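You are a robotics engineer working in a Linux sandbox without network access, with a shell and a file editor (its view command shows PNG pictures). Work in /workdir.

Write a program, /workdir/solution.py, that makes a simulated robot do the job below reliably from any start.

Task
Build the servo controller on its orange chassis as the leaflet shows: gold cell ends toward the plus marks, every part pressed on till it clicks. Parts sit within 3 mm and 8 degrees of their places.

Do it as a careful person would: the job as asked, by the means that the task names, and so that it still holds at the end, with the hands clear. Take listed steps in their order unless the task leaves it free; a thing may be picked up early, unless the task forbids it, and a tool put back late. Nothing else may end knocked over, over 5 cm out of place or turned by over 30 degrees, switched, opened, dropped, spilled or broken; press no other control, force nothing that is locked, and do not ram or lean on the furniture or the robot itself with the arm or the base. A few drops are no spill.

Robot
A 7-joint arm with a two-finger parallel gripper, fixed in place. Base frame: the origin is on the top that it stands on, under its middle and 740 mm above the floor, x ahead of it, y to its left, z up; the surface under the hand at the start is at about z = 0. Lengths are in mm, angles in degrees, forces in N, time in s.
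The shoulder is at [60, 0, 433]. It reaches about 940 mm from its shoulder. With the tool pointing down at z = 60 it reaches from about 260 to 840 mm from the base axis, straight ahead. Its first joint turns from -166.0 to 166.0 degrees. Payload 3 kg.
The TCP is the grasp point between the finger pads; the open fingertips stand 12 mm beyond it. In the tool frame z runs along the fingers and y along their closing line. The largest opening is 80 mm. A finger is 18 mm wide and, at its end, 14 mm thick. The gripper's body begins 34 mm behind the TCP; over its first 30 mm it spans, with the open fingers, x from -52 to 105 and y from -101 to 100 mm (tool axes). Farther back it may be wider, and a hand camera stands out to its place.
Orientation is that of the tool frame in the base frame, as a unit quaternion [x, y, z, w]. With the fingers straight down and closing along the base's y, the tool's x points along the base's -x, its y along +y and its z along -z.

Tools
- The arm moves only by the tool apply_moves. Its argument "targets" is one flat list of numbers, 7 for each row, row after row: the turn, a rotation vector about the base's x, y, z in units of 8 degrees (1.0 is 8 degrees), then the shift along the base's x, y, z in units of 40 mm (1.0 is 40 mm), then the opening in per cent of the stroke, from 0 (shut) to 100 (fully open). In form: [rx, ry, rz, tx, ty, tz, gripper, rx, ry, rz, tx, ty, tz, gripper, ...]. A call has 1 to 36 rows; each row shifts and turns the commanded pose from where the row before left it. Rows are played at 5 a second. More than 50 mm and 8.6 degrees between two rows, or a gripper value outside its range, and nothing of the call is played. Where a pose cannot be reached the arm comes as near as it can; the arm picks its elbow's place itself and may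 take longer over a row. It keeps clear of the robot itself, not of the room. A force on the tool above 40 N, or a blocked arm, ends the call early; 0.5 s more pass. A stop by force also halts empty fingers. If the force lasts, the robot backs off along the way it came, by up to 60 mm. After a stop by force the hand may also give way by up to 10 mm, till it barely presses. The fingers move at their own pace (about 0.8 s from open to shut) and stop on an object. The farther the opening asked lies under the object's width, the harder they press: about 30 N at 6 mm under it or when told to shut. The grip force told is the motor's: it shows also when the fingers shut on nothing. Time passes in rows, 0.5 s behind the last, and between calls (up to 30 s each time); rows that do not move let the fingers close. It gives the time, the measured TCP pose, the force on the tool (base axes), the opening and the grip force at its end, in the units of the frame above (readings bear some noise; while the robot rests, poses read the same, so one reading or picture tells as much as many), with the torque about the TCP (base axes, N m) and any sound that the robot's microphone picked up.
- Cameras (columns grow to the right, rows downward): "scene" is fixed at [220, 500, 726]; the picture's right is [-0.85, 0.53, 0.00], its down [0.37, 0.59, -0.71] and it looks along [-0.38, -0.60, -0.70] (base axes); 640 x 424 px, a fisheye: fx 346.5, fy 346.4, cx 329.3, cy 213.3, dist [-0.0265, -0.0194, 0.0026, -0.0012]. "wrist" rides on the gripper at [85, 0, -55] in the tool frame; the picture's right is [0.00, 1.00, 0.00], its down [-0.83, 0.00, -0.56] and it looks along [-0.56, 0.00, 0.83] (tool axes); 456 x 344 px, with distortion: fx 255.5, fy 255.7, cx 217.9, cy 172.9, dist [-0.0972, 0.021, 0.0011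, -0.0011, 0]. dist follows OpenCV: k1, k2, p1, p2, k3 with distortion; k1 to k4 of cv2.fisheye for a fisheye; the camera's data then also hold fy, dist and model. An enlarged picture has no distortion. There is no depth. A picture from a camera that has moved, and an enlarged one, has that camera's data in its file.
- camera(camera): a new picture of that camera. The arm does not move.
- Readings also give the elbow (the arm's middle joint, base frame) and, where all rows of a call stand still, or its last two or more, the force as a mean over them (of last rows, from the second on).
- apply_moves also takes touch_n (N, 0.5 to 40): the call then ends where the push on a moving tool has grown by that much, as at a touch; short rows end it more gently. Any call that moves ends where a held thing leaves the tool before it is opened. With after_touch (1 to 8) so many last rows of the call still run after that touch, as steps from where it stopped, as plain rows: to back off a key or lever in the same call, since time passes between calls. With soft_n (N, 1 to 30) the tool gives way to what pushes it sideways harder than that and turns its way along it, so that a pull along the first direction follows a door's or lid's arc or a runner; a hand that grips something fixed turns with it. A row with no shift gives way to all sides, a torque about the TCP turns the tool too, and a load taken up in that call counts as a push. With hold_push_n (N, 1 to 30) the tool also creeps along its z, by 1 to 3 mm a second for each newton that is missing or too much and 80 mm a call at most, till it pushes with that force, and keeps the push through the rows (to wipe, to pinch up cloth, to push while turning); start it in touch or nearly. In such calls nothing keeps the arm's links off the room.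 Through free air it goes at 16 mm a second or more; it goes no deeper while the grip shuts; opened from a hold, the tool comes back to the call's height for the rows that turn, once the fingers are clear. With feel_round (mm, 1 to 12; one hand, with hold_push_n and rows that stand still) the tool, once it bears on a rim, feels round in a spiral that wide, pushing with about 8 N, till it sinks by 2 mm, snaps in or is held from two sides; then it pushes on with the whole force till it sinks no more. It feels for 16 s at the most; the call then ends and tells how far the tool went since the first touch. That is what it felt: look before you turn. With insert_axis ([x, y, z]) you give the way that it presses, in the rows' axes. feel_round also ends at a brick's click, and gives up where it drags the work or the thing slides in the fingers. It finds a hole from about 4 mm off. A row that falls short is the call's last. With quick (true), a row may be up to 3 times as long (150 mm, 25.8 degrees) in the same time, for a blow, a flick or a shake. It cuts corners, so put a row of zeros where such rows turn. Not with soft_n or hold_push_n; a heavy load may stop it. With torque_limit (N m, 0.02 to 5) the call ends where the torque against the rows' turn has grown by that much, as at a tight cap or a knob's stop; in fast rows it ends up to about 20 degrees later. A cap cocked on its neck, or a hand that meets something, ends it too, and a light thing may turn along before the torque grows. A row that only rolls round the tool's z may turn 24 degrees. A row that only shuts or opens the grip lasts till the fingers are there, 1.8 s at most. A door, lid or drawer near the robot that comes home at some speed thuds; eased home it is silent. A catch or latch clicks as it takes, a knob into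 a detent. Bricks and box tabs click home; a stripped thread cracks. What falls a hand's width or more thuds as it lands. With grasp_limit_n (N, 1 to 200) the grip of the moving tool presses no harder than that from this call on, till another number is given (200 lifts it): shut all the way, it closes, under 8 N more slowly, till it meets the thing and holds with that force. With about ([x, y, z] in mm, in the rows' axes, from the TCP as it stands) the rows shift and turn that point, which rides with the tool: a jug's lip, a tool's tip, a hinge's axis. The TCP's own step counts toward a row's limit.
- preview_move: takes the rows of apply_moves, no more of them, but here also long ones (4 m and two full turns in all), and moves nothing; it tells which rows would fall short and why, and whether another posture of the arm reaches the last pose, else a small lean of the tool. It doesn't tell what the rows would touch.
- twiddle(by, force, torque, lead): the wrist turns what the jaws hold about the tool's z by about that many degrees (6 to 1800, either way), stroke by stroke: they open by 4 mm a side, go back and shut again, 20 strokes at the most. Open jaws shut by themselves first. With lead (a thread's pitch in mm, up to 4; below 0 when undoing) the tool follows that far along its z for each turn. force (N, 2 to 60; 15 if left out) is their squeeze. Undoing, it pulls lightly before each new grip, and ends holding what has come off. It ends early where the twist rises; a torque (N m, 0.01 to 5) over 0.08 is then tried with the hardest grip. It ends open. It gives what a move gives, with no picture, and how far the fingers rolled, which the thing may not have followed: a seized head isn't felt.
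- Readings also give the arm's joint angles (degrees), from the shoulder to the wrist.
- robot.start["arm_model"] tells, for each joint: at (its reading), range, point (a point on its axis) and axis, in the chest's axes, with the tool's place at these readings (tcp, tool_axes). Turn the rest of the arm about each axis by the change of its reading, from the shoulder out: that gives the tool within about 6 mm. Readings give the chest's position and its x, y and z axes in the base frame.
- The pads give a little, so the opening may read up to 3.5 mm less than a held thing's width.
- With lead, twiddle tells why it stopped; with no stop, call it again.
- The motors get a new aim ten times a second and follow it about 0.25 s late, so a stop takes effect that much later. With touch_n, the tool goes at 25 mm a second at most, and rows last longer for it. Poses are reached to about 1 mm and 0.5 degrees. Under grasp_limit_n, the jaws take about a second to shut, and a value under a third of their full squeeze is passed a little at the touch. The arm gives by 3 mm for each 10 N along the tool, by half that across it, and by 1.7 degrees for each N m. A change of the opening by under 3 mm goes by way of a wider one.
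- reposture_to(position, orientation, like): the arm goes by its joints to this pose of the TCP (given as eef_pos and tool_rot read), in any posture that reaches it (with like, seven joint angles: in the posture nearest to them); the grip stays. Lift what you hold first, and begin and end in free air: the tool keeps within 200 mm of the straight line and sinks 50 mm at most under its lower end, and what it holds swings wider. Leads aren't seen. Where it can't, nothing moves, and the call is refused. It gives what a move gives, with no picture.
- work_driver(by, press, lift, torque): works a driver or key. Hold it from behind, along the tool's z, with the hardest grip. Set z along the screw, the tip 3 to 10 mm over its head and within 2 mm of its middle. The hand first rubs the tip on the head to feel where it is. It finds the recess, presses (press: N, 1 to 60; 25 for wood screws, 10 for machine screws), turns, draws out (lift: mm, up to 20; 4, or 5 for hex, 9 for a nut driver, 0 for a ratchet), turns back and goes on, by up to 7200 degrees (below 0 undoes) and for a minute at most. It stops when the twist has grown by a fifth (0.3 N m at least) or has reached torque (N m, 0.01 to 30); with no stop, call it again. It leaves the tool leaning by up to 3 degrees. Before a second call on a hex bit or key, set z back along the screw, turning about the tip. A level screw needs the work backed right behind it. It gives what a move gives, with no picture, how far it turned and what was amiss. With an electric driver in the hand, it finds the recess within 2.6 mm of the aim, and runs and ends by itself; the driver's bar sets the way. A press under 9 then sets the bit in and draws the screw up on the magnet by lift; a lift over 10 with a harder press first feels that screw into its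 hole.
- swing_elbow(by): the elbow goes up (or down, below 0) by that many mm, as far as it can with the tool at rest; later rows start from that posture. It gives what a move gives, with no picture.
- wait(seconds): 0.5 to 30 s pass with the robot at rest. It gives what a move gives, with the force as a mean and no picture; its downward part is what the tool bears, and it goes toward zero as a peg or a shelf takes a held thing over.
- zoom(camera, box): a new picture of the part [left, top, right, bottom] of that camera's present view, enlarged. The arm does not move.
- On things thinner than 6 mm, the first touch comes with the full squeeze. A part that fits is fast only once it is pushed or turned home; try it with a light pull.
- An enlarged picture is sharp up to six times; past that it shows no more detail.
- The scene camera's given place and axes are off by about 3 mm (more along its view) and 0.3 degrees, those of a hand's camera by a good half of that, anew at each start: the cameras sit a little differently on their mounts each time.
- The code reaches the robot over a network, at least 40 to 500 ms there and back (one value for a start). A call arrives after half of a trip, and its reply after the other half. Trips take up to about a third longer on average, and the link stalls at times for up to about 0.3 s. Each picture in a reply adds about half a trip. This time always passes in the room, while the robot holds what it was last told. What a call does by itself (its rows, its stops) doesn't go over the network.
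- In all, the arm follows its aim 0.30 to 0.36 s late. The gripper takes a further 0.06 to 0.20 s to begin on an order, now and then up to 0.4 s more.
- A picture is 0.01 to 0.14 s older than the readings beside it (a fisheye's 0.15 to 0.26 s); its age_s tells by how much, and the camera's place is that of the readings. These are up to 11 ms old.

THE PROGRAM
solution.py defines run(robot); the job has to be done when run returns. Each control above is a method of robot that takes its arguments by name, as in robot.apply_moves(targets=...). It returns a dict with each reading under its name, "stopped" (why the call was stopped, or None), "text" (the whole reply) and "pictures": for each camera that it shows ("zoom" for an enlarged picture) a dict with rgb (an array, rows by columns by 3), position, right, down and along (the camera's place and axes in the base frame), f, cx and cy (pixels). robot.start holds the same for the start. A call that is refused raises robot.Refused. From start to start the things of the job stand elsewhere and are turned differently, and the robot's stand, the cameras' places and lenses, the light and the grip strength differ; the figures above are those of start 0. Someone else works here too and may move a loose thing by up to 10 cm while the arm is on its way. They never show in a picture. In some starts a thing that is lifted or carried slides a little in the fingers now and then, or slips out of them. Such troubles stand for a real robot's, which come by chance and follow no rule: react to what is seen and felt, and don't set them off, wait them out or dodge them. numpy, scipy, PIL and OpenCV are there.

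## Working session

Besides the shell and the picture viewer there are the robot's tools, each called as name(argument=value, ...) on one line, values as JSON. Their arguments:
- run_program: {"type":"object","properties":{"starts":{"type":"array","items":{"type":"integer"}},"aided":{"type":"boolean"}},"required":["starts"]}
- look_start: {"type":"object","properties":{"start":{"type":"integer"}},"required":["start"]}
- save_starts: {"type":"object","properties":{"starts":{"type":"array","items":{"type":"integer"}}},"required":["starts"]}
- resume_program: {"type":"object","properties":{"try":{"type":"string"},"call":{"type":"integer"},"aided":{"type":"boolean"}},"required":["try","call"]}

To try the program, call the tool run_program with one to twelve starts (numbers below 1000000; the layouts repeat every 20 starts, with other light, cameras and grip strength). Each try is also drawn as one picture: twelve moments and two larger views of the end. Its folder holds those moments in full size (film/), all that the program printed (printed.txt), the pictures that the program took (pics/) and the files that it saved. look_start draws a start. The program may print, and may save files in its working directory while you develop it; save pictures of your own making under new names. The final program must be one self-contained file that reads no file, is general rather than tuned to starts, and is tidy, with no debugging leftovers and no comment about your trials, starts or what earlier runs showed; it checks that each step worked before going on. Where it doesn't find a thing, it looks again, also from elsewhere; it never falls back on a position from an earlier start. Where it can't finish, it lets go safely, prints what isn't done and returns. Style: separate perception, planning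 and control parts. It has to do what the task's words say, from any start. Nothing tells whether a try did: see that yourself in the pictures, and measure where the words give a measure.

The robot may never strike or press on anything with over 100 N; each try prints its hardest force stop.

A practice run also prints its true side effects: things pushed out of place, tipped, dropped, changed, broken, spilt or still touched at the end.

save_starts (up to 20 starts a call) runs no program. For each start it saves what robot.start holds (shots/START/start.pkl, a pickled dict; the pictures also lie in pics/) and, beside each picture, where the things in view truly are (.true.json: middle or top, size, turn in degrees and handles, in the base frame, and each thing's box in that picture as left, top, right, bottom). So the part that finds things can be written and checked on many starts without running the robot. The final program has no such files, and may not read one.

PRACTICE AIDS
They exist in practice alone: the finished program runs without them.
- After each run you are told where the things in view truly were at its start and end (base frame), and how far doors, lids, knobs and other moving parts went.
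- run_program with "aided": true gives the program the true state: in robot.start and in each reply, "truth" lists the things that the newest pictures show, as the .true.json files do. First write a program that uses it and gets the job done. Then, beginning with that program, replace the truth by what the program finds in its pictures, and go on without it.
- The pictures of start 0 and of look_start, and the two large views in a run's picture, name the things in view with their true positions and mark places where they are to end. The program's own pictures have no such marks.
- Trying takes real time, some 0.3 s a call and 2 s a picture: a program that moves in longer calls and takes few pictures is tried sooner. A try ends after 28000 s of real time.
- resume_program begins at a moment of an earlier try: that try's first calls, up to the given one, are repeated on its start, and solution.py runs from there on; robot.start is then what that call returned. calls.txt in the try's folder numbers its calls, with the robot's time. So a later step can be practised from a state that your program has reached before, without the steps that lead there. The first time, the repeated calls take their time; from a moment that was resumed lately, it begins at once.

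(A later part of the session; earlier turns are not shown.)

```bash
cd /workdir/src; cat d_arm.py e_plan.py
```

```text
# ======================================================================================
# Planning: the arm's kinematics and its clearance
# ======================================================================================

SHOULDER = np.array([60.0, 0.0, 433.0])
LIMITS = np.array([[-164, 164], [-99, 99], [-164, 164], [6, 174], [-164, 164], [-33, 179], [-209, 119]], float)
JOINT_SIGN = np.array([1, 1, 1, -1, 1, -1, 1])
JOINT_ZERO = np.array([0, 0, 0, 0, 0, 180, 45])
JOINT_WEIGHT = np.array([1.0, 1.0, 0.7, 1.0, 0.8, 0.8, 0.45])
UPPER_ARM, FOREARM, ELBOW_OFFSET, WRIST_OFFSET = 316.0, 384.0, 82.5, 88.0
LINKS = [(0, 0, 0), (0, 0, -90), (0, UPPER_ARM, 90), (ELBOW_OFFSET, 0, 90), (-ELBOW_OFFSET, FOREARM, -90),
         (0, 0, 90), (WRIST_OFFSET, 0, 90)]
FLANGE_TO_TOOL = pose((0, 0, 207), 135)
TOOL_TO_CAMERA = pose((85, 0, -55), 0, -34.22) @ pose(yaw=90)

# Balls that cover the links, as (link, x, y, z, radius); the first ones make up the trunk.
TRUNK_BALLS = [(0, 0, 0, -290, 74), (0, 0, 0, -230, 62), (0, 0, 0, -170, 57), (0, 0, -20, -110, 58),
               (0, 0, -50, -55, 60), (0, 0, -72, 0, 60), (0, 0, 0, 0, 58), (1, 0, 0, 72, 60),
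               (1, 0, -55, 50, 60), (1, 0, -110, 20, 58)]
ELBOW_BALLS = [(1, 0, -170, 0, 57), (2, 0, 0, -100, 57), (2, 40, 25, -45, 57), (2, 82, 55, 0, 57),
               (3, 0, 0, 55, 57), (3, -40, 45, 25, 57), (3, -82, 100, 0, 57), (4, 0, 0, -230, 57),
               (4, 0, 35, -185, 45), (4, 0, 75, -140, 35)]
WRIST_BALLS = [(4, 0, 85, -95, 32), (4, 0, 88, -50, 38), (4, 0, 85, 0, 52), (5, 0, 0, 10, 54), (5, 45, 5, 5, 46),
               (5, 88, 35, 0, 49), (5, 88, -10, 0, 46), (6, 0, 0, 75, 47), (6, 45, 45, 82, 34)]
BALLS = np.array(TRUNK_BALLS + ELBOW_BALLS + WRIST_BALLS, float)
TRUNK, OUTER, WRIST = slice(len(TRUNK_BALLS)), slice(len(TRUNK_BALLS), None), slice(-len(WRIST_BALLS), None)
PEDESTAL = Boxes.spanning((-202, 147, -133, 217, 69, 100), (-112, 112, -75, 75, 0, 70), (-75, 75, -112, 112, 0, 70),
                          (-100, 70, -100, 100, 100, 200), (-200, -115, 125, 210, 100, 1400))
BENCH = Boxes.spanning((-2000, 2000, -2000, 2000, -100, 0))
HAND_BODY = Boxes.spanning((-23, 23, -102, 102, -62, -34), (-31, 31, -102, 102, -112, -62), (-53, -28, -18, 18, -82, -44),
                           (76, 112, -18, 18, -84, -48), (28, 85, -8, 8, -98, -66))
FINGERTIP = 12.0


def fingers(opening, shut_to=None):
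    """The room that the fingers take, at one opening or on their way between two."""
    outer, inner = opening / 2, (opening if shut_to is None else shut_to) / 2
    return Boxes.spanning(*[span for s in (1, -1) for span in (
        (-9, 9, s * inner, s * (outer + 14), -9, FINGERTIP), (-11, 11, s * (inner + 8), s * (outer + 26), -34, -9))])


def link_frames(q):
    """The frames of the seven links and of the tool, (n, 8, 4, 4), for joint readings (n, 7)."""
    angles = np.radians(np.atleast_2d(q) * JOINT_SIGN + JOINT_ZERO)
    T, frames = pose(SHOULDER), []
    for (a, d, tilt), c, s in zip(LINKS, np.cos(angles).T, np.sin(angles).T):
        turn = np.tile(np.eye(4), (len(angles), 1, 1))
        turn[:, 0, 0], turn[:, 0, 1], turn[:, 1, 0], turn[:, 1, 1], turn[:, 2, 3] = c, -s, s, c, d
        T = T @ pose((a, 0, 0), roll=tilt) @ turn
        frames.append(T)
    return np.stack(frames + [T @ FLANGE_TO_TOOL], 1)


def postures_for(T, step=3.0):
    """The joint readings within the limits that put the tool at T, sampled along the last joint."""
    flange = T @ inv(FLANGE_TO_TOOL)
    t7 = np.radians(np.arange(*LIMITS[6], step) + JOINT_ZERO[6])
    x6, y6 = np.outer(np.cos(t7), flange[:3, 0]) - np.outer(np.sin(t7), flange[:3, 1]), -flange[:3, 2]
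    y5 = np.cross(y6, x6)
    v = flange[:3, 3] - WRIST_OFFSET * x6 - SHOULDER
    k_cos, k_sin = FOREARM * UPPER_ARM - ELBOW_OFFSET ** 2, ELBOW_OFFSET * (FOREARM + UPPER_ARM)
    stretch = (dot(v, v) - UPPER_ARM ** 2 - FOREARM ** 2 - 2 * ELBOW_OFFSET ** 2) / (2 * np.hypot(k_cos, k_sin))
    found = []
    with np.errstate(invalid='ignore'):
        t4 = -np.arccos(stretch) - np.arctan2(k_sin, k_cos)
        c4, s4 = np.cos(t4)[:, None], np.sin(t4)[:, None]
        across = UPPER_ARM * s4 + ELBOW_OFFSET * (c4 - 1)
        along = UPPER_ARM * c4 - ELBOW_OFFSET * s4 + FOREARM
        for wrist, side in itertools.product((1, -1), repeat=2):
            t6 = np.arctan2(dot(v, x6), v @ y6) + wrist * np.arccos(along[:, 0] / np.hypot(dot(v, x6), v @ y6))
            c6, s6 = np.cos(t6)[:, None], np.sin(t6)[:, None]
            z5, x5 = s6 * x6 + c6 * y6, c6 * x6 - s6 * y6
            x4 = (v - along * z5) / across
            t5 = np.arctan2(-dot(x4, y5), dot(x4, x5))
            x3, z3 = c4 * x4 - s4 * z5, s4 * x4 + c4 * z5
            t1, t2 = np.arctan2(side * z3[:, 1], side * z3[:, 0]), side * np.arccos(z3[:, 2])
            x2 = np.c_[np.cos(t1) * np.cos(t2), np.sin(t1) * np.cos(t2), -np.sin(t2)]
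            t3 = np.arctan2(x3[:, 1] * np.cos(t1) - x3[:, 0] * np.sin(t1), dot(x3, x2))
            found.append((np.degrees(np.c_[t1, t2, t3, t4, t5, t6, t7]) - JOINT_ZERO) * JOINT_SIGN)
        q = (np.concatenate(found) - LIMITS.mean(1) + 180) % 360 - 180 + LIMITS.mean(1)
        return q[limit_margin(q) > 0]


def limit_margin(q):
    return np.minimum(q - LIMITS[:, 0], LIMITS[:, 1] - q).min(-1)


def joint_distance(a, b):
    return norm((a - b) * JOINT_WEIGHT, axis=-1)


def comfort(q, hand, room):
    """How well each posture keeps the links clear: under 0 it is ruled out, 1 is ample."""
    frames = link_frames(q)
    on_link = frames[:, BALLS[:, 0].astype(int)]
    centres, radii = np.einsum('nbij,bj->nbi', on_link[..., :3, :3], BALLS[:, 1:4]) + on_link[..., :3, 3], BALLS[:, 4]
    wrist_to_trunk = norm(centres[:, WRIST, None] - centres[:, None, TRUNK], axis=-1) - radii[WRIST, None] - radii[TRUNK]
    trunk_in_tool = np.einsum('nbi,nij->nbj', centres[:, TRUNK] - frames[:, None, 7, :3, 3], frames[:, 7, :3, :3])
    to_itself = np.minimum(wrist_to_trunk.min((1, 2)), (hand.distance(trunk_in_tool) - radii[TRUNK]).min(1) - 14)
    to_room = ((room + PEDESTAL + BENCH).distance(centres[:, OUTER]) - radii[OUTER]).min(1)
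    elbow_height = frames[:, 3, 2, 3] - SHOULDER[2]
    return np.min([(limit_margin(q) - 1.5) / 12, (to_itself - 14) / 25, (to_room - 15) / 40,
                   (elbow_height + 60) / 150, np.ones(len(frames))], axis=0)


def stroke_postures(poses, hand, room):
    """Postures at the first pose from which the arm runs smoothly through the others, and their comfort."""
    first = q = postures_for(poses[0])
    if not len(q):
        return q, np.zeros(0)
    ease = comfort(q, hand, room)
    for T in poses[1:]:
        onward = postures_for(T)
        if not len(onward) or ease.max() <= 0:
            return first[:0], ease[:0]
        steps = norm(q[:, None] - onward, axis=-1)
        q = onward[steps.argmin(1)]
        ease = np.where(steps.min(1) < 30, np.minimum(ease, comfort(onward, hand, room)[steps.argmin(1)]), -1)
    return first[ease > 0], ease[ease > 0]


def way_is_clear(a, b, hand, room, margin):
    """Whether the straight way in joint space is clear; near its ends the hand may be as close as it is there."""
    q = np.linspace(a, b, int(abs(a - b).max() / 2.5) + 3)
    tools = link_frames(q)[:, 7]
    for things, wanted in ((room + BENCH, margin), (PEDESTAL, 16)):
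        gaps = hand.gap(tools, things)
        if (gaps < min(wanted, gaps[0] - 2, gaps[-1] - 2)).any():
            return False
    ease = comfort(q, hand, room)
    return bool((ease >= min(0, ease[0] - 0.05, ease[-1] - 0.05)).all())


def plan_way(start, goal, hand, room, margin=22.0):
    """Postures that lead from start to goal on clear straight ways in joint space, or None."""
    if way_is_clear(start, goal, hand, room, margin):
        return [goal]
    nodes = np.vstack([start, goal, waypoints(start, goal, hand, room, margin)])
    heights = link_frames(nodes)[:, 7, 2, 3]
    cost = joint_distance(nodes[:, None], nodes) + 25 + 0.1 * (heights[:, None] + heights)
    cost[0, 1] = 0
    checked = set()
    for _ in range(250):
        length, before = dijkstra(cost, indices=0, return_predecessors=True)
        if not np.isfinite(length[1]):
            break
        path = [1]
        while path[0] != 0:
            path.insert(0, int(before[path[0]]))
        for i, j in zip(path, path[1:]):
            if (i, j) not in checked and not way_is_clear(nodes[i], nodes[j], hand, room, margin):
                cost[i, j] = cost[j, i] = 0
                break
            checked.add((i, j))
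        else:
            return list(nodes[path[1:]])
    return None


def waypoints(start, goal, hand, room, margin):
    """Clear postures, tool down, above and between two postures."""
    random = np.random.default_rng(0)
    tools = link_frames(np.array([start, goal]))[:, 7]
    spots = tools[:, :3, 3] - [*SHOULDER[:2], 0]
    polar = np.c_[norm(spots[:, :2], axis=1), np.arctan2(spots[:, 1], spots[:, 0]), spots[:, 2]]
    nodes = []
    for share in np.tile([0, 0.25, 0.5, 0.75, 1], 18):
        radius, bearing, height = (1 - share) * polar[0] + share * polar[1]
        radius += random.uniform(0, 1) * (random.uniform(250, 420) - radius)
        between = (1 - share) * start + share * goal
        yaw = heading(link_frames(between)[0, 7]) + 180 + random.normal(0, 25)
        T = downward((SHOULDER[0] + radius * np.cos(bearing), radius * np.sin(bearing),
                      max(height, 110) + random.exponential(50)), yaw)
        q = postures_for(T, 9)
        if len(q) and hand.gap(T, room + BENCH + PEDESTAL)[0] > margin + 5:
            q = q[comfort(q, hand, room) > 0.15]
            nodes += [q[joint_distance(q, near).argmin()] for near in (between, start, goal) if len(q)]
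    return np.unique(np.reshape(nodes, (-1, 7)), axis=0)


# ======================================================================================
# Planning: where to look from, how to take a part, and where to put it
# ======================================================================================

HOVER = 75.0
RELEASE = 5.0


@dataclass
class Stroke:
    """Tool poses on a straight run down to the last one, the opening to come with, and the posture to begin in."""
    poses: np.ndarray
    opening: float
    cost: float
    target: np.ndarray = None
    posture: np.ndarray = None


def cheapest(strokes, room, near, load=Boxes(), wanted=5):
    """The strokes that the arm can make, the best first; near is the posture that it comes from."""
    found = []
    for stroke in sorted(strokes, key=lambda stroke: stroke.cost):
        q, ease = stroke_postures(stroke.poses, HAND_BODY + fingers(stroke.opening) + load, room)
        if len(q):
            costs = stroke.cost + 0.12 * joint_distance(q, near) + 50 * (1 - ease)
            found.append(Stroke(stroke.poses, stroke.opening, costs.min(), stroke.target, q[costs.argmin()]))
        if len(found) == wanted:
            break
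    return sorted(found, key=lambda stroke: stroke.cost)


def clear_stroke(poses, opening, width, room, cost, target=None, snug=1.5):
    """A list with the stroke if the hand has room for it, dearer where that is tight; else an empty list."""
    poses, claws = np.array(poses), fingers(opening, width)
    spare = min((HAND_BODY + claws).gap(poses, PEDESTAL, 30).min() - 15, HAND_BODY.gap(poses, room + BENCH, 20).min() - 4)
    if spare < 0 or (finger_room := claws.gap(poses, room, 10).min() - snug) < 0:
        return []
    return [Stroke(poses, opening, cost + 1.5 * max(12 - spare, 0) + 4 * max(3 - finger_room, 0), target)]


def run_in(T):
    """The poses by which the tool comes down to T: along its own axis, and straight down at the last."""
    above = shifted(T, z=12)
    return [above @ pose((0, 0, -back)) for back in (HOVER - 12, 40, 20, 0)] + [T]


def aimed_at(target, distance, yaw, pitch):
    """The tool pose that has the target in the middle of the camera's picture."""
    T = downward((0, 0, 0), yaw, pitch)
    camera = T @ TOOL_TO_CAMERA
    return shifted(T, *(target - distance * camera[:3, 2] - camera[:3, 3]))


def plan_look(options, target, room, near):
    """The best ones of the (cost, tool pose) options from which the target can be seen."""
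    hand, now = HAND_BODY + fingers(80), link_frames(near)[0, 7]
    gaps = hand.gap(np.array([T for _, T in options]), room + PEDESTAL + BENCH, 40)
    return cheapest([Stroke(T[None], 80, cost + 0.05 * norm(turn_between(now, T))) for (cost, T), gap in zip(options, gaps)
                     if gap > 25 and not OWN_BODY.hide(target, (T @ TOOL_TO_CAMERA)[:3, 3], -8)[0]], room, near)


def alike_turns(shape):
    """The turns about its upright axis that leave a shape as it was."""
    return [pose(yaw=yaw) for yaw in np.arange(0, 360, shape.period or 22.5)]


def nearest_alike(shape, T, wanted):
    """Of the poses in which the shape looks as it does at T, the one that is turned least from the wanted one."""
    return min((T @ turn for turn in alike_turns(shape)), key=lambda alike: norm(turn_between(alike, wanted)))


def grasp_at(tip, yaw, pitch):
    """The tool pose whose fingertips reach down to the tip, when it leans by the pitch about its closing line."""
    return downward(np.add(tip, (0, 0, 9 * abs(np.sin(np.radians(pitch))))), yaw, pitch) @ pose((0, 0, -FINGERTIP))


def grasps(part, pitches):
    """(cost, tool pose in the part's frame) for the part's own grip, the best first."""
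    flips = (0, 180) if part.shape.period == 360 else (0,)
    options = [(abs(pitch) + norm(np.subtract(tip, part.tips[0])), grasp_at(tip, part.across + flip, pitch))
               for tip, flip, pitch in itertools.product(part.tips, flips, pitches)]
    gaps = HAND_BODY.gap(np.array([G for _, G in options]), part.shape.boxes)
    return sorted([(cost + max(20 - gap, 0), G) for (cost, G), gap in zip(options, gaps) if gap > 6], key=lambda option: option[0])


def openings(width):
    return [(0, min(width + 15, 80)), (8, width + 8)]


def plan_seating(part, grasp, bench, near):
    """Strokes that take a part, held by this grasp, straight down to its seat."""
    room, strokes = bench.room(part, fine=True), []
    for turn in alike_turns(part.shape):
        seat = bench.chassis @ part.seat @ turn
        poses = [shifted(seat @ grasp, z=z) for z in (HOVER, 50, 25, part.drop)]
        strokes += clear_stroke(poses, part.width + RELEASE, part.width, room, 0, seat, snug=0.2)
    return cheapest(strokes, bench.room(part), near, part.shape.bounds.at(inv(grasp)), 3)


def plan_press(part, bench, near):
    """Strokes that bring the shut fingertips straight down on the top of a part in its seat."""
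    room, now, strokes = bench.room(part, fine=True), link_frames(near)[0, 7], []
    for yaw, pitch in itertools.product(range(0, 360, 45), (0, 10, -10, 20, -20)):
        T = part.place @ grasp_at(carry(pose(part.top, yaw), (-9 * np.sign(pitch), 0, 0)), yaw, pitch)
        cost = 2 * abs(pitch) + 0.1 * norm(turn_between(now, T))
        strokes += clear_stroke([shifted(T, z=z) for z in (HOVER - 15, 30, 0)], 0, 0, room, cost, snug=0.2)
    return cheapest(strokes, bench.room(), near, wanted=3)


class Hole:
    """Where the way into a seat may lie, as chances on a grid round the place where it was thought to be."""
    OFFSETS = np.stack(np.meshgrid(*[np.arange(-4, 4.1, 0.2)] * 2), -1)

    def __init__(self):
        squares = dot(self.OFFSETS, self.OFFSETS)
        self.chances = np.exp(-squares / (2 * 0.5 ** 2)) + 0.06 * np.exp(-squares / (2 * 1.3 ** 2))

    def missed(self, offset, push):
        """The part stood on the rim at this offset. A sideways push comes from the edge of the way in, and points to it."""
        self.chances *= 1 - 0.85 * np.exp(-(norm(self.OFFSETS - offset, axis=-1) / 0.7) ** 4)
        self.chances *= 1.2 + np.tanh(dot(self.OFFSETS - offset, unit(push)) * max(norm(push) - 0.8, 0))

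    def likeliest(self):
        return self.OFFSETS.reshape(-1, 2)[cv2.GaussianBlur(self.chances, (0, 0), 2).argmax()]


def plan_pick(part, place, bench, near):
    """Strokes that take the part from this place with a grasp that also suits its seat."""
    if place[2, 2] < 0.98:
        return []
    room, found = bench.room(part, fine=True), []
    for cost, G in grasps(part, (0,) if part.drop > 3 else (0, 12, -12, 24, -24)):
        if found and found[0].cost < cost + 25:
            break
        strokes = [stroke for turn in alike_turns(part.shape) for extra, opening in openings(part.width)
                   for stroke in clear_stroke(run_in(place @ turn @ G), opening, part.width, room, cost + extra)]
        picks = cheapest(strokes, room, near)
        seatings = plan_seating(part, G, bench, picks[0].posture) if picks else []
        for pick in picks if seatings else []:
            pick.cost += seatings[0].cost
            found.append(pick)
        found.sort(key=lambda stroke: stroke.cost)
    return found


def rough_grasps(part):
    """(cost, tool pose, width) for grasps that serve to move the part as it lies."""
    pitches = (0, 15, -15, 28, 40, 46, 52)
    if part.shape.size.max() > 100:
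        return [(cost, part.place @ G, part.width) for cost, G in grasps(part, pitches)]
    corners, middle = carry(part.place, part.shape.corners), carry(part.place, part.shape.middle)
    flattest = part.place[:3, abs(part.place[2, :3]).argmin()]
    upright_round = part.shape.period == 0 and abs(part.place[2, 2]) > 0.9
    tip = np.array([*middle[:2], corners[:, 2].min() + min(0.4 * np.ptp(corners[:, 2]), 8 if part.shape.period == 180 else 4)])
    options = []
    for turn, pitch, (extra, back, up) in itertools.product(range(0, 360, 15), pitches, ((0, 0, 0), (15, 2, 3))):
        yaw = np.degrees(np.arctan2(flattest[1], flattest[0])) + turn
        T = grasp_at(carry(pose(tip, yaw), (back * np.sign(pitch), 0, up)), yaw, pitch)
        skew, width = 0 if upright_round else abs((turn + 45) % 90 - 45), np.ptp(corners @ T[:3, 1])
        if width < 70:
            options.append((0.5 * abs(pitch) + 1.5 * skew + 0.1 * width + extra, T, width))
    return options


def rough_picks(part, room, near):
    return cheapest([stroke for cost, T, width in rough_grasps(part) for extra, opening in openings(width)
                     for stroke in clear_stroke(run_in(T), opening, 0.6 * width, room, cost + extra)], room, near)


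def in_the_way(part, bench, near):
    """The loose part that most keeps the hand from this one, and the room that the hand needs."""
    others = [other for other in bench.parts if other is not part and not other.fitted and other.place is not None]
    for pick in rough_picks(part, bench.fixtures() + bench.assembly(fine=True), near)[:1] if others else []:
        swept = sum(((HAND_BODY + fingers(pick.opening)).at(T) for T in pick.poses), Boxes())
        return min(others, key=lambda other: other.shape.bounds.gap(other.place, swept)[0]), swept
    raise Trouble('there is no room to take it')


def free_spots(part, bench, around, keep_off):
    """Spots on the bare bench with room for the part and the fingers round it, the best first."""
    spots = GRID[::4, ::4][bench.wood[::4, ::4]]
    radius = norm(spots - (60, 0, 0), axis=1)
    room = bench.room(part) + OWN_BODY + keep_off
    spare = np.minimum(room.distance(spots + (0, 0, 5), 300) - part.shape.size.max() / 2 - 22,
                       room.distance(spots + (0, 0, 130), 300) - 95)
    edge = cv2.distanceTransform(bench.wood.astype(np.uint8), cv2.DIST_L2, 3)[::4, ::4][bench.wood[::4, ::4]] * GRID_STEP
    cost = (0.3 * norm(spots - around, axis=1) + 0.5 * abs(radius - 390) + 2 * np.maximum(40 - spare, 0)
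            + np.maximum(80 - edge, 0))
    chosen = []
    for spot in spots[cost.argsort()][(spare > 0)[cost.argsort()]]:
        if len(chosen) < 5 and all(norm(spot - other) > 70 for other in chosen):
            chosen.append(spot)
    return chosen


def plan_setting_down(part, grasp, rest, spot, bench, near):
    """Strokes that set the held part down on the spot, resting as given and turned any way."""
    room, strokes = bench.room(part), []
    rest = shifted(rest, *-carry(rest, part.shape.middle)[:2], -carry(rest, part.shape.corners)[:, 2].min())
    for yaw in range(0, 360, 30):
        place = pose(spot, yaw) @ rest
        strokes += clear_stroke(run_in(place @ grasp), 80, 0, room, 0, place)
    return cheapest(strokes, room, near, part.shape.bounds.at(inv(grasp)), 12)


def plan_parking(part, grasp, rest, bench, near, keep_off):
    """Strokes that set the held part down on a free spot, and whether it can be taken for its seat from there."""
    fallback = []
    for spot in free_spots(part, bench, link_frames(near)[0, 7, :3, 3] * (1, 1, 0), keep_off):
        puts = plan_setting_down(part, grasp, rest, spot, bench, near)
        good = list(itertools.islice((put for put in puts if plan_pick(part, put.target, bench, put.posture)), 2))
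        if good:
            return good, True
        fallback = fallback or puts
    return fallback, False


def plan_fetch(part, bench, near, keep_off):
    """Strokes that take the part with any grasp by which it can be set down where it is easy to take for its seat."""
    picks = rough_picks(part, bench.room(part, fine=True), near)
    for pick in picks[:3]:
        if plan_parking(part, inv(part.place) @ pick.poses[-1], part.place, bench, pick.posture, keep_off)[1]:
            return [pick]
    if picks:
        raise Trouble('there is no place from which it can be taken to its seat')
    return []
```

```bash
cd /workdir/src; cat f_control.py g_job.py
```

```text
# ======================================================================================
# Control: the arm and its camera
# ======================================================================================

class Arm:
    """The robot's controls, with the pose that it was last told (aim) and what it reads."""

    def __init__(self, robot):
        self.robot, self.opening, self.mount = robot, 80.0, TOOL_TO_CAMERA
        self.clicks, self.camera_biases = 0, []
        self.note(robot.start)
        self.aim = self.tool

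    def note(self, reply):
        self.tool = pose(reply['eef_pos'])
        self.tool[:3, :3] = Rotation.from_quat(reply['tool_rot']).as_matrix()
        self.posture, self.width = np.array(reply['joint angles'], float), reply['gripper_width']
        self.force = np.array(reply.get('mean force', reply['wrist_force']), float)
        return self.listen(reply)

    def listen(self, reply):
        """Count the parts that were heard to snap on, less those that popped off."""
        self.clicks += sum(-1 if sound == 'pop' else 1 for sound in re.findall('snap|click|pop', str(reply.get('heard'))))
        if reply.get('heard') or reply.get('stopped'): log('    call', W[0].calls, reply.get('heard'), str(reply.get('stopped'))[:100], self.force)  # DEV
        return reply

    def move(self, T=None, opening=None, step=25.0, rests=0, **options):
        """Go straight to T, by step mm a row, and rest there; tells whether nothing stopped the arm."""
        start, T = self.aim, self.aim if T is None else T
        self.opening = self.opening if opening is None else min(opening, 80.0)
        shift, turn, grip = T[:3, 3] - start[:3, 3], turn_between(start, T), self.opening / 0.8
        count = int(np.clip(np.ceil(max(norm(shift) / step, norm(turn) / 5)), 1, 36 - rests))
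        rows = [*turn / 8 / count, *shift / 40 / count, grip] * count + [0, 0, 0, 0, 0, 0, grip] * rests
        reply = self.note(self.robot.apply_moves(targets=[float(x) for x in rows], **options))
        self.aim = T
        if "on the row's line" in str(reply['stopped']):
            share = np.clip(dot(self.tool[:3, 3] - start[:3, 3], shift) / max(shift @ shift, 1e-6), 0, 1)
            self.aim = shifted(T, *(share - 1) * shift)
        elif reply['stopped'] or 'hold_push_n' in options or apart(self.tool, T) > 4 + 0.35 * norm(self.force):
            log('    short', (self.tool - T)[:3, 3], self.force)  # DEV
            self.aim = self.tool
            return False
        return not reply['stopped']

    def go(self, T=None, opening=None, **options):
        """A move that nothing should stop."""
        if not self.move(T, opening, **options):
            raise Trouble('the arm was stopped on its way')

    def ease_down(self, level, most):
        """Step down to this level or till a click; tells whether that came before the tool bore with more than most newtons."""
        clicks, unloaded = self.clicks, self.force[2]
        while self.tool[2, 3] > level + 0.5 and self.clicks == clicks:
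            before = self.force[2] - unloaded  # DEV
            if self.force[2] - unloaded > most or self.aim[2, 3] < level - 0.4 * most - 2:
                return False
            if not self.move(shifted(self.aim, z=-0.9), rests=2):
                return False
            if self.clicks != clicks: log('   force before/after', round(before, 1), self.force, 'z', round(self.tool[2, 3] - level, 1))  # DEV
        return True

    def swing(self, goal, longest=70.0):
        """Go to a posture on the straight way in joint space, in legs short enough for the robot to keep to it."""
        change = abs(goal - self.posture) * (1, 1, 1, 1, 1, 1, 0.55)
        for q in np.linspace(self.posture, goal, int(change.max() / longest) + 2)[1:]:
            T = link_frames(q)[0, 7]
            try:
                reply = self.note(self.robot.reposture_to(
                    position=T[:3, 3].tolist(), orientation=Rotation.from_matrix(T[:3, :3]).as_quat().tolist(), like=q.tolist()))
            except self.robot.Refused:
                log('REFUSED', round(longest), self.posture, q, str(sys.exc_info()[1])[:150], self.width)  # DEV
                if longest > 10:
                    self.swing(q, longest / 3)
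                elif not self.move(T):
                    raise Trouble('the arm found no way')
                continue
            self.aim = self.tool if reply['stopped'] else T
            if reply['stopped']:
                raise Trouble(f'the arm was stopped: {reply["stopped"]}')
            if abs(q - self.posture).max() > 10: log('DEV', q, self.posture)  # DEV

    def travel(self, strokes, room, load=Boxes()):
        """Go to where the first of the strokes that can be got to begins, and return that stroke."""
        for stroke in strokes[:4]:
            if not len(load.frames) and self.opening > stroke.opening + 3:
                self.move(opening=stroke.opening)
            way = plan_way(self.posture, stroke.posture, HAND_BODY + fingers(self.width) + load, room)
            if way is not None:
                for posture in way:
                    self.swing(posture)
                if apart(self.aim, stroke.poses[0]) < 15:
                    return stroke
        raise Trouble('there is no clear way for the arm')

    def look(self):
        """A new picture. The camera's told pose is quieter than the tool's reading but has a steady bias, which is taken out."""
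        picture = self.listen(self.robot.camera(camera='wrist'))['pictures']['wrist']
        told = pose(picture['position'])
        told[:3, :3] = Rotation.from_matrix(np.c_[picture['right'], picture['down'], picture['along']]).as_matrix()
        tool = told @ inv(TOOL_TO_CAMERA)
        self.camera_biases.append([*(told - self.tool @ TOOL_TO_CAMERA)[:3, 3], *turn_between(self.tool, tool)])
        bias = np.mean(self.camera_biases, axis=0)
        tool = pose(told[:3, 3]) @ twist(-bias) @ pose(-told[:3, 3]) @ tool
        self.wide = View(picture, tool, self.mount, self.width)
        keep(picture, self)  # DEV
        return self.wide

    def zoom(self, points):
        """An enlarged picture round these points, from where the last look was taken."""
        size = np.array([self.wide.width, self.wide.height], float)
        pixels = np.clip(self.wide.project(points), 0, size)
        half = size / 2 * np.clip(((np.ptp(pixels, axis=0) + 8) / size).max(), 1 / 6, 1)
        middle = np.clip((pixels.min(0) + pixels.max(0)) / 2, half, size - half)
        reply = self.listen(self.robot.zoom(camera='wrist', box=[*map(float, middle - half), *map(float, middle + half)]))
        keep(reply['pictures']['zoom'], self)  # DEV
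        return View(reply['pictures']['zoom'], self.wide.tool, self.mount, self.width)

    def study(self, shape, T, slack=6.0):
        """A new enlarged picture of a shape that is thought to be at T."""
        self.look()
        return self.zoom(carry(T, shape.middle + (shape.size / 2 + slack) * CUBE))


# ======================================================================================
# Control: the job
# ======================================================================================

BEARINGS = (0, -40, -80, 40, 80)
LINE_UP = 18.0
TRIES = 8
FEELERS = 24


class Scout:
    """Moves the camera about to learn where things are."""

    def __init__(self, arm, bench):
        self.arm, self.bench, self.random = arm, bench, np.random.default_rng(0)

    def look_from(self, options, target, room):
        """A picture from the best of the (cost, tool pose) options, or None if the arm gets to none of them."""
        try:
            self.arm.travel(plan_look(options, target, room, self.arm.posture), room)
        except Trouble as trouble:
            print(f'Could not look at {np.round(target[:2])}: {trouble}')
            return None
        return self.arm.look()

    def look_at(self, target, distance, yaw=None, lean=22):
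        """A picture of the target from above, with the hand leaning by about this much, and turned by the yaw if given."""
        yaws = [(0, y) for y in range(0, 360, 30)] if yaw is None else [(abs(y), yaw + y) for y in (0, 20, -20, 40, -40)]
        return self.look_from([(cost + abs(pitch - lean), aimed_at(target, distance, y, pitch))
                               for cost, y in yaws for pitch in (0, 22, 40)], target, self.bench.room())

    def overlook(self, bearing, radius, room):
        """A picture of the bench in this direction, from high up."""
        target = carry(pose((60, 0, 0), bearing), (radius, 0, 0))
        return self.look_from([(abs(turn) / 3 + (30 - pitch), aimed_at(target, 520, bearing + turn, pitch))
                               for turn in (0, 30, -30, 60, -60) for pitch in (30, 20, 8)], target, room)

    def survey(self):
        """Sweep over the bench, keeping above everything and over wood that has been seen, and find the chassis."""
        bench, best = self.bench, (LIKELY, None)
        self.arm.move(shifted(self.arm.aim, z=max(330 - self.arm.aim[2, 3], 0)))
        bench.views.append(self.arm.look())
        for offset, radius in ((0, 340), (15, 420), (-15, 260)):
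            for bearing in BEARINGS:
                bench.map_out()
                view = self.overlook(bearing + offset, radius, bench.room() + Boxes.spanning((-900, 1200, -1200, 1200, 0, 275)))
                if view is not None:
                    bench.views.append(view)
                    for spot in blobs(view, CHASSIS) if best[0] < 0.75 else []:
                        best = max(best, locate(view, CHASSIS, spot), key=lambda fit: fit[0])
            if best[1] is not None:
                bench.chassis = best[1]
                bench.map_out()
                bench.find_leaflet()
                bench.map_out()
                return
        raise Trouble('the chassis was not found')

    def measure_chassis(self):
        """Look at the chassis from all round, for its exact place, the camera's mount and the plus marks."""
        bench, views = self.bench, []
        for turn in range(0, 360, 45):
            distance, lean = (150, 0) if turn % 90 else (260, 40)
            views += filter(None, [self.look_at(carry(bench.chassis, (0, -10, PLATE_TOP)), distance, heading(bench.chassis) + turn, lean)])
        if len(views) < 4:
            raise Trouble('the chassis could not be seen from enough sides')
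        bench.chassis, self.arm.mount = calibrate(CHASSIS, bench.chassis, views, self.arm.mount)
        log('chassis', bench.chassis[:3, 3], heading(bench.chassis), (self.arm.mount - TOOL_TO_CAMERA)[:3, 3], turn_between(TOOL_TO_CAMERA, self.arm.mount), len(views), [round(likeness(v, CHASSIS, bench.chassis), 2) for v in views])  # DEV
        if np.median([likeness(view, CHASSIS, bench.chassis) for view in views]) < LIKELY:
            raise Trouble('the chassis does not look as it should')
        for cell in (part for part in bench.parts if part.shape is CELL):
            if plus_end(views, bench.chassis, cell.seat[0, 3]) < 0:
                cell.seat = cell.seat @ pose(yaw=180)

    def search_for(self, parts):
        bench = self.bench
        return Search(parts, bench.assembly(fine=True), OWN_BODY + bench.leaflet + bench.walls + bench.loose())

    def scan(self, search):
        """Enlarge each patch of the last picture that may be one of the parts searched for."""
        zooms = []
        for shape, spot in search.leads(self.arm.wide):
            span = max(0.7 * shape.size.max(), 30)
            view = next((view for at, size, view in zooms if size == span and norm((at - spot)[:2]) < 0.35 * span), None)
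            if view is None:
                view = self.arm.zoom(spot + CUBE * (span, span, 10))
                zooms.append((spot, span, view))
            search.judge(view, shape, spot)

    def take_stock(self):
        """Find the loose parts and the cell rest."""
        bench, rest = self.bench, Part('cell rest', CELL_REST)
        search = self.search_for(bench.parts + [rest])
        for bearing in (0, -35, -70, 35, 70):
            view = self.overlook(bearing, 330, bench.room())
            if view is not None:
                bench.views.append(view)
                self.scan(search)
        for thing, sighting in search.best(LIKELY):
            thing.place = sighting.place
            log('found', thing.name, round(sighting.score, 2), thing.place[:2, 3], round(heading(thing.place)), truth(thing, thing.place))  # DEV
        if rest.place is not None:
            bench.cell_rest = CELL_REST.bounds.at(rest.place)
        bench.map_out()
        keep_map(bench)  # DEV

    def dump(self):  # DEV
        self.arm.look(); log('TRUTH', [t for t in (W[0].truth or []) if t['tilt'] > 5 or t['foot_top_z'][0] > 1])  # DEV
  # DEV
    def seek(self, parts):
        """Find parts anew: round where they were last, then all over the bench, and at whatever looks a bit like them."""
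        bench, search = self.bench, self.search_for(parts)

        def looks():
            for near in (part.last_seen * (1, 1, 0) for part in parts if part.last_seen is not None):
                yield self.look_at(near, 330)
                yield self.look_at(near, 400, heading(self.arm.tool) + 270)
            for radius in (520, 260):
                for bearing in (-90, -45, 0, 45, 90):
                    yield self.overlook(bearing + self.random.uniform(-15, 15), radius + self.random.uniform(-50, 50), bench.room())
                for hint in sorted((s for s in search.sightings if s.score < GOOD), key=lambda sighting: -sighting.score)[:4]:
                    yield self.look_at(hint.place[:3, 3], 220 + hint.shape.size.max() / 2)

        for _ in filter(None, looks()):
            self.scan(search)
            log('  seek', [p.name for p in parts], [(round(s.score, 2), s.place[:3, 3]) for s in search.sightings])  # DEV
            if len(list(search.best(GOOD))) == len(parts):
                break
        for part, sighting in search.best(LIKELY):
            bench.note(part, sighting.place)
        bench.map_out()


@dataclass
class Hold:
    """A part in the fingers, with the pose that it rested in, the tool's pose in the part's frame, and the opening."""
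    part: Part
    rest: np.ndarray
    grasp: np.ndarray
    width: float

    @property
    def load(self):
        return self.part.shape.bounds.at(inv(self.grasp))


class Fitter:
    """Takes the parts and presses them on."""

    def __init__(self, arm, bench, scout):
        self.arm, self.bench, self.scout, self.hold = arm, bench, scout, None

    def fit(self, part):
        """Get one part on, trying again after a mishap."""
        for _ in range(TRIES):
            try:
                lost = [other for other in self.bench.parts if other.place is None]
                if lost:
                    self.scout.seek(lost)
                if part.place is None:
                    raise Trouble('it was not found')
                picks = plan_pick(part, part.place, self.bench, self.arm.posture)
                if not picks:
                    self.fetch(part)
                elif self.take(part, picks):
                    return self.seat(part)
            except Trouble as trouble:
                print(f'Trouble with the {part.name}: {trouble}')
                self.recover()
        raise Trouble(f'the {part.name} would not go on')

    def recover(self):
        """Rise clear of the work, and set down what the fingers still hold."""
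        arm = self.arm
        arm.move(rests=4)
        if self.hold and arm.width < self.hold.width - 4:
            print(f'The {self.hold.part.name} has slipped out of the fingers.')
            self.hold.part.last_seen, self.hold = arm.tool[:3, 3], None
            self.scout.dump()  # DEV
        arm.move(shifted(arm.aim, z=max(120 - arm.aim[2, 3], 0)), step=12)
        if self.hold:
            self.park()

    def close_in(self, part, strokes):
        """Come down over the part, looking twice; returns the tool's pose for the grip, or None if the part has moved."""
        arm, bench, planned = self.arm, self.bench, part.place
        stroke = arm.travel(strokes, bench.room())
        arm.go(stroke.poses[0], stroke.opening)
        views = [arm.study(part.shape, planned, 12)]
        score, place = locate(views[0], part.shape, carry(planned, part.shape.middle), [planned])
        log(' hover', round(score, 2), round(stroke.cost), round(stroke.opening), arm.posture.round(), truth(part, planned))  # DEV
        if score < 0.5:
            print(f'The {part.name} is not where it was.')
            return bench.note(part, None)
        bench.note(part, nearest_alike(part.shape, place, planned))
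        if apart(part.place, planned) > 8 or norm(turn_between(planned, part.place)) > 12:
            return None
        grasp = inv(planned) @ stroke.poses[-1]
        arm.go(run_in(part.place @ grasp)[2], touch_n=6)
        views.append(arm.study(part.shape, part.place))
        place = refine(part.shape, part.place, views, (2, 1.5, 1, 0.6), (0, 1, 2, 5))
        log('  z', (place - part.place)[:3, 3], round(likeness(views[1], part.shape, place), 2))  # DEV
        place = refine(part.shape, bench.settled(part.shape, place), views, (1.5, 1, 0.6))
        if likeness(views[1], part.shape, place) < 0.5:
            arm.go(stroke.poses[0])
            return None
        part.place = nearest_alike(part.shape, place, planned)
        return part.place @ grasp

    def take(self, part, strokes):
        """Go down to the part, grip it and lift it; tells whether it was still there to be taken."""
        arm, grip = self.arm, self.close_in(part, strokes)
        if grip is None:
            return False
        poses, opening = run_in(grip), arm.opening
        if not (arm.move(poses[-2], touch_n=6) and arm.move(grip, step=3, touch_n=4)):
            arm.move(poses[-2])
            arm.move(poses[0])
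            raise Trouble('the fingers met something')
        arm.move(opening=0, rests=3, grasp_limit_n=6)
        arm.move(rests=3, grasp_limit_n=200)
        view = arm.study(part.shape, part.place)
        place = refine(part.shape, part.place, [view], (2, 1.5, 1, 0.6))
        if likeness(view, part.shape, place) < 0.5:
            turned = locate(view, part.shape, carry(part.place, part.shape.middle), [part.place])
            place = max((likeness(view, part.shape, place) + 0.1, place), turned, key=lambda fit: fit[0])[1]
            place = nearest_alike(part.shape, place, part.place)
        log('  shut', arm.width, (arm.tool - arm.aim)[:3, 3], (place - part.place)[:3, 3], turn_between(part.place, place), round(likeness(view, part.shape, place), 2), truth(part, place, arm.tool), 'in tool', (inv(view.tool) @ place)[:3, 3], round(heading(inv(view.tool) @ place), 1))  # DEV
        if arm.width < 0.6 * part.shape.size.min() and arm.width < part.width - 4:
            arm.move(opening=opening, rests=2)
            arm.move(poses[-2])
            arm.move(poses[0])
            raise Trouble('the fingers shut on nothing')
        self.hold = Hold(part, place, inv(place) @ view.tool, arm.width)
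        self.bench.note(part, None)
        arm.go(poses[-2], step=6)
        arm.go(poses[0])
        return True

    def check_hold(self):
        if self.arm.width < self.hold.width - 4:
            raise Trouble('the fingers have shut')

    def park(self, keep_off=Boxes()):
        """Set the held part down on a free spot."""
        arm, hold = self.arm, self.hold
        strokes, _ = plan_parking(hold.part, hold.grasp, hold.rest, self.bench, arm.posture, keep_off)
        stroke = arm.travel(strokes, self.bench.room(), hold.load)
        log(' park at', stroke.target[:2, 3], 'lean', round(np.degrees(np.arccos(-0.99999 * stroke.poses[-1][2, 2]))))  # DEV
        self.check_hold()
        if arm.move(stroke.poses[-2], touch_n=3):
            arm.move(shifted(stroke.poses[-1], z=-3), step=1.5, touch_n=2.5)
        self.let_go(12)
        self.bench.note(hold.part, stroke.target)
        arm.go(shifted(arm.aim, z=12))
        arm.go(stroke.poses[0])

    def let_go(self, by):
        self.check_hold()
        self.hold = None
        self.arm.move(opening=self.arm.width + by, rests=2)

    def fetch(self, part, keep_off=Boxes(), depth=2):
        """Move a part that cannot be taken for its seat as it lies to a spot where it can; or first one that is in its way."""
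        picks = plan_fetch(part, self.bench, self.arm.posture, keep_off)
        if not picks and not depth:
            raise Trouble('there is no room to take it')
        if not picks:
            other, needed = in_the_way(part, self.bench, self.arm.posture)
            print(f'The {other.name} is in the way of the {part.name}.')
            self.fetch(other, keep_off + needed, depth - 1)
        elif self.take(part, picks):
            self.park(keep_off)

    def seat(self, part):
        """Lower the held part into its seat, let go of it there, and press it on."""
        arm, bench, hold = self.arm, self.bench, self.hold
        centred = hold.grasp @ pose((0, carry(inv(hold.grasp), part.tips[0])[1], 0))
        stroke = arm.travel(plan_seating(part, centred, bench, arm.posture), bench.room(), hold.load)
        log(' seat', round(stroke.cost), arm.posture.round(), 'centred by', (inv(hold.grasp) @ centred)[:3, 3])  # DEV
        goal, clicks = stroke.target @ centred, arm.clicks
        arm.go(shifted(goal, z=LINE_UP), touch_n=4)
        self.find_way_in(part, goal)
        self.let_go(RELEASE + 1)
        bench.note(part, stroke.target)
        arm.go(shifted(arm.aim, z=20), step=7)
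        arm.go(shifted(goal, z=HOVER))
        if arm.clicks <= clicks and not self.press(part):
            raise Trouble('it did not click')
        part.fitted = True

    def find_way_in(self, part, goal):
        """Lower the held part till it is just over its seat; where it stands on a rim, lift it a little and try beside that."""
        arm, hole = self.arm, Hole()
        for _ in range(FEELERS):
            if arm.ease_down(goal[2, 3] + part.drop, 0.4 * part.push):
                log('  in   ', (inv(goal) @ arm.tool)[:3, 3], arm.force @ goal[:3, :3])  # DEV
                return
            log('  touch', (inv(goal) @ arm.tool)[:3, 3], arm.force @ goal[:3, :3])  # DEV
            self.check_hold()
            hole.missed((arm.tool - goal)[:2, 3], arm.force[:2])
            above = arm.tool[2, 3] - goal[2, 3] + 2
            arm.go(shifted(arm.aim, z=goal[2, 3] + above - arm.aim[2, 3]))
            arm.go(shifted(goal, *hole.likeliest(), above), rests=2)
        raise Trouble('it found no way in')

    def press(self, part):
        """Press on a part that lies in its seat with the shut fingertips; tells whether it clicked."""
        arm, clicks = self.arm, self.arm.clicks
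        arm.go(opening=0)
        stroke = arm.travel(plan_press(part, self.bench, arm.posture), self.bench.room())
        arm.go(shifted(stroke.poses[-1], z=14), touch_n=4)
        arm.move(shifted(stroke.poses[-1], z=part.drop + 1), step=1, rests=2, touch_n=2)
        arm.ease_down(stroke.poses[-1][2, 3] - 3, part.push)
        log('  press', part.name, (arm.tool - stroke.poses[-1])[:3, 3], arm.force, arm.clicks)  # DEV
        arm.go(stroke.poses[0])
        return arm.clicks > clicks


def assemble(arm, bench):
    fitter = Fitter(arm, bench, Scout(arm, bench))
    for part in bench.parts:
        if not part.fitted:
            checkpoint(part, arm, bench)  # DEV
            fitter.fit(part)


def run(robot):
    robot = Watched(robot)  # DEV
    arm = Arm(robot)
    bench = Bench(arm.tool[:2, 3], robot.start['pictures']['scene']['position'])
    scout = Scout(arm, bench)
    scout.survey()
    scout.measure_chassis()
    scout.take_stock()
    assemble(arm, bench)
```

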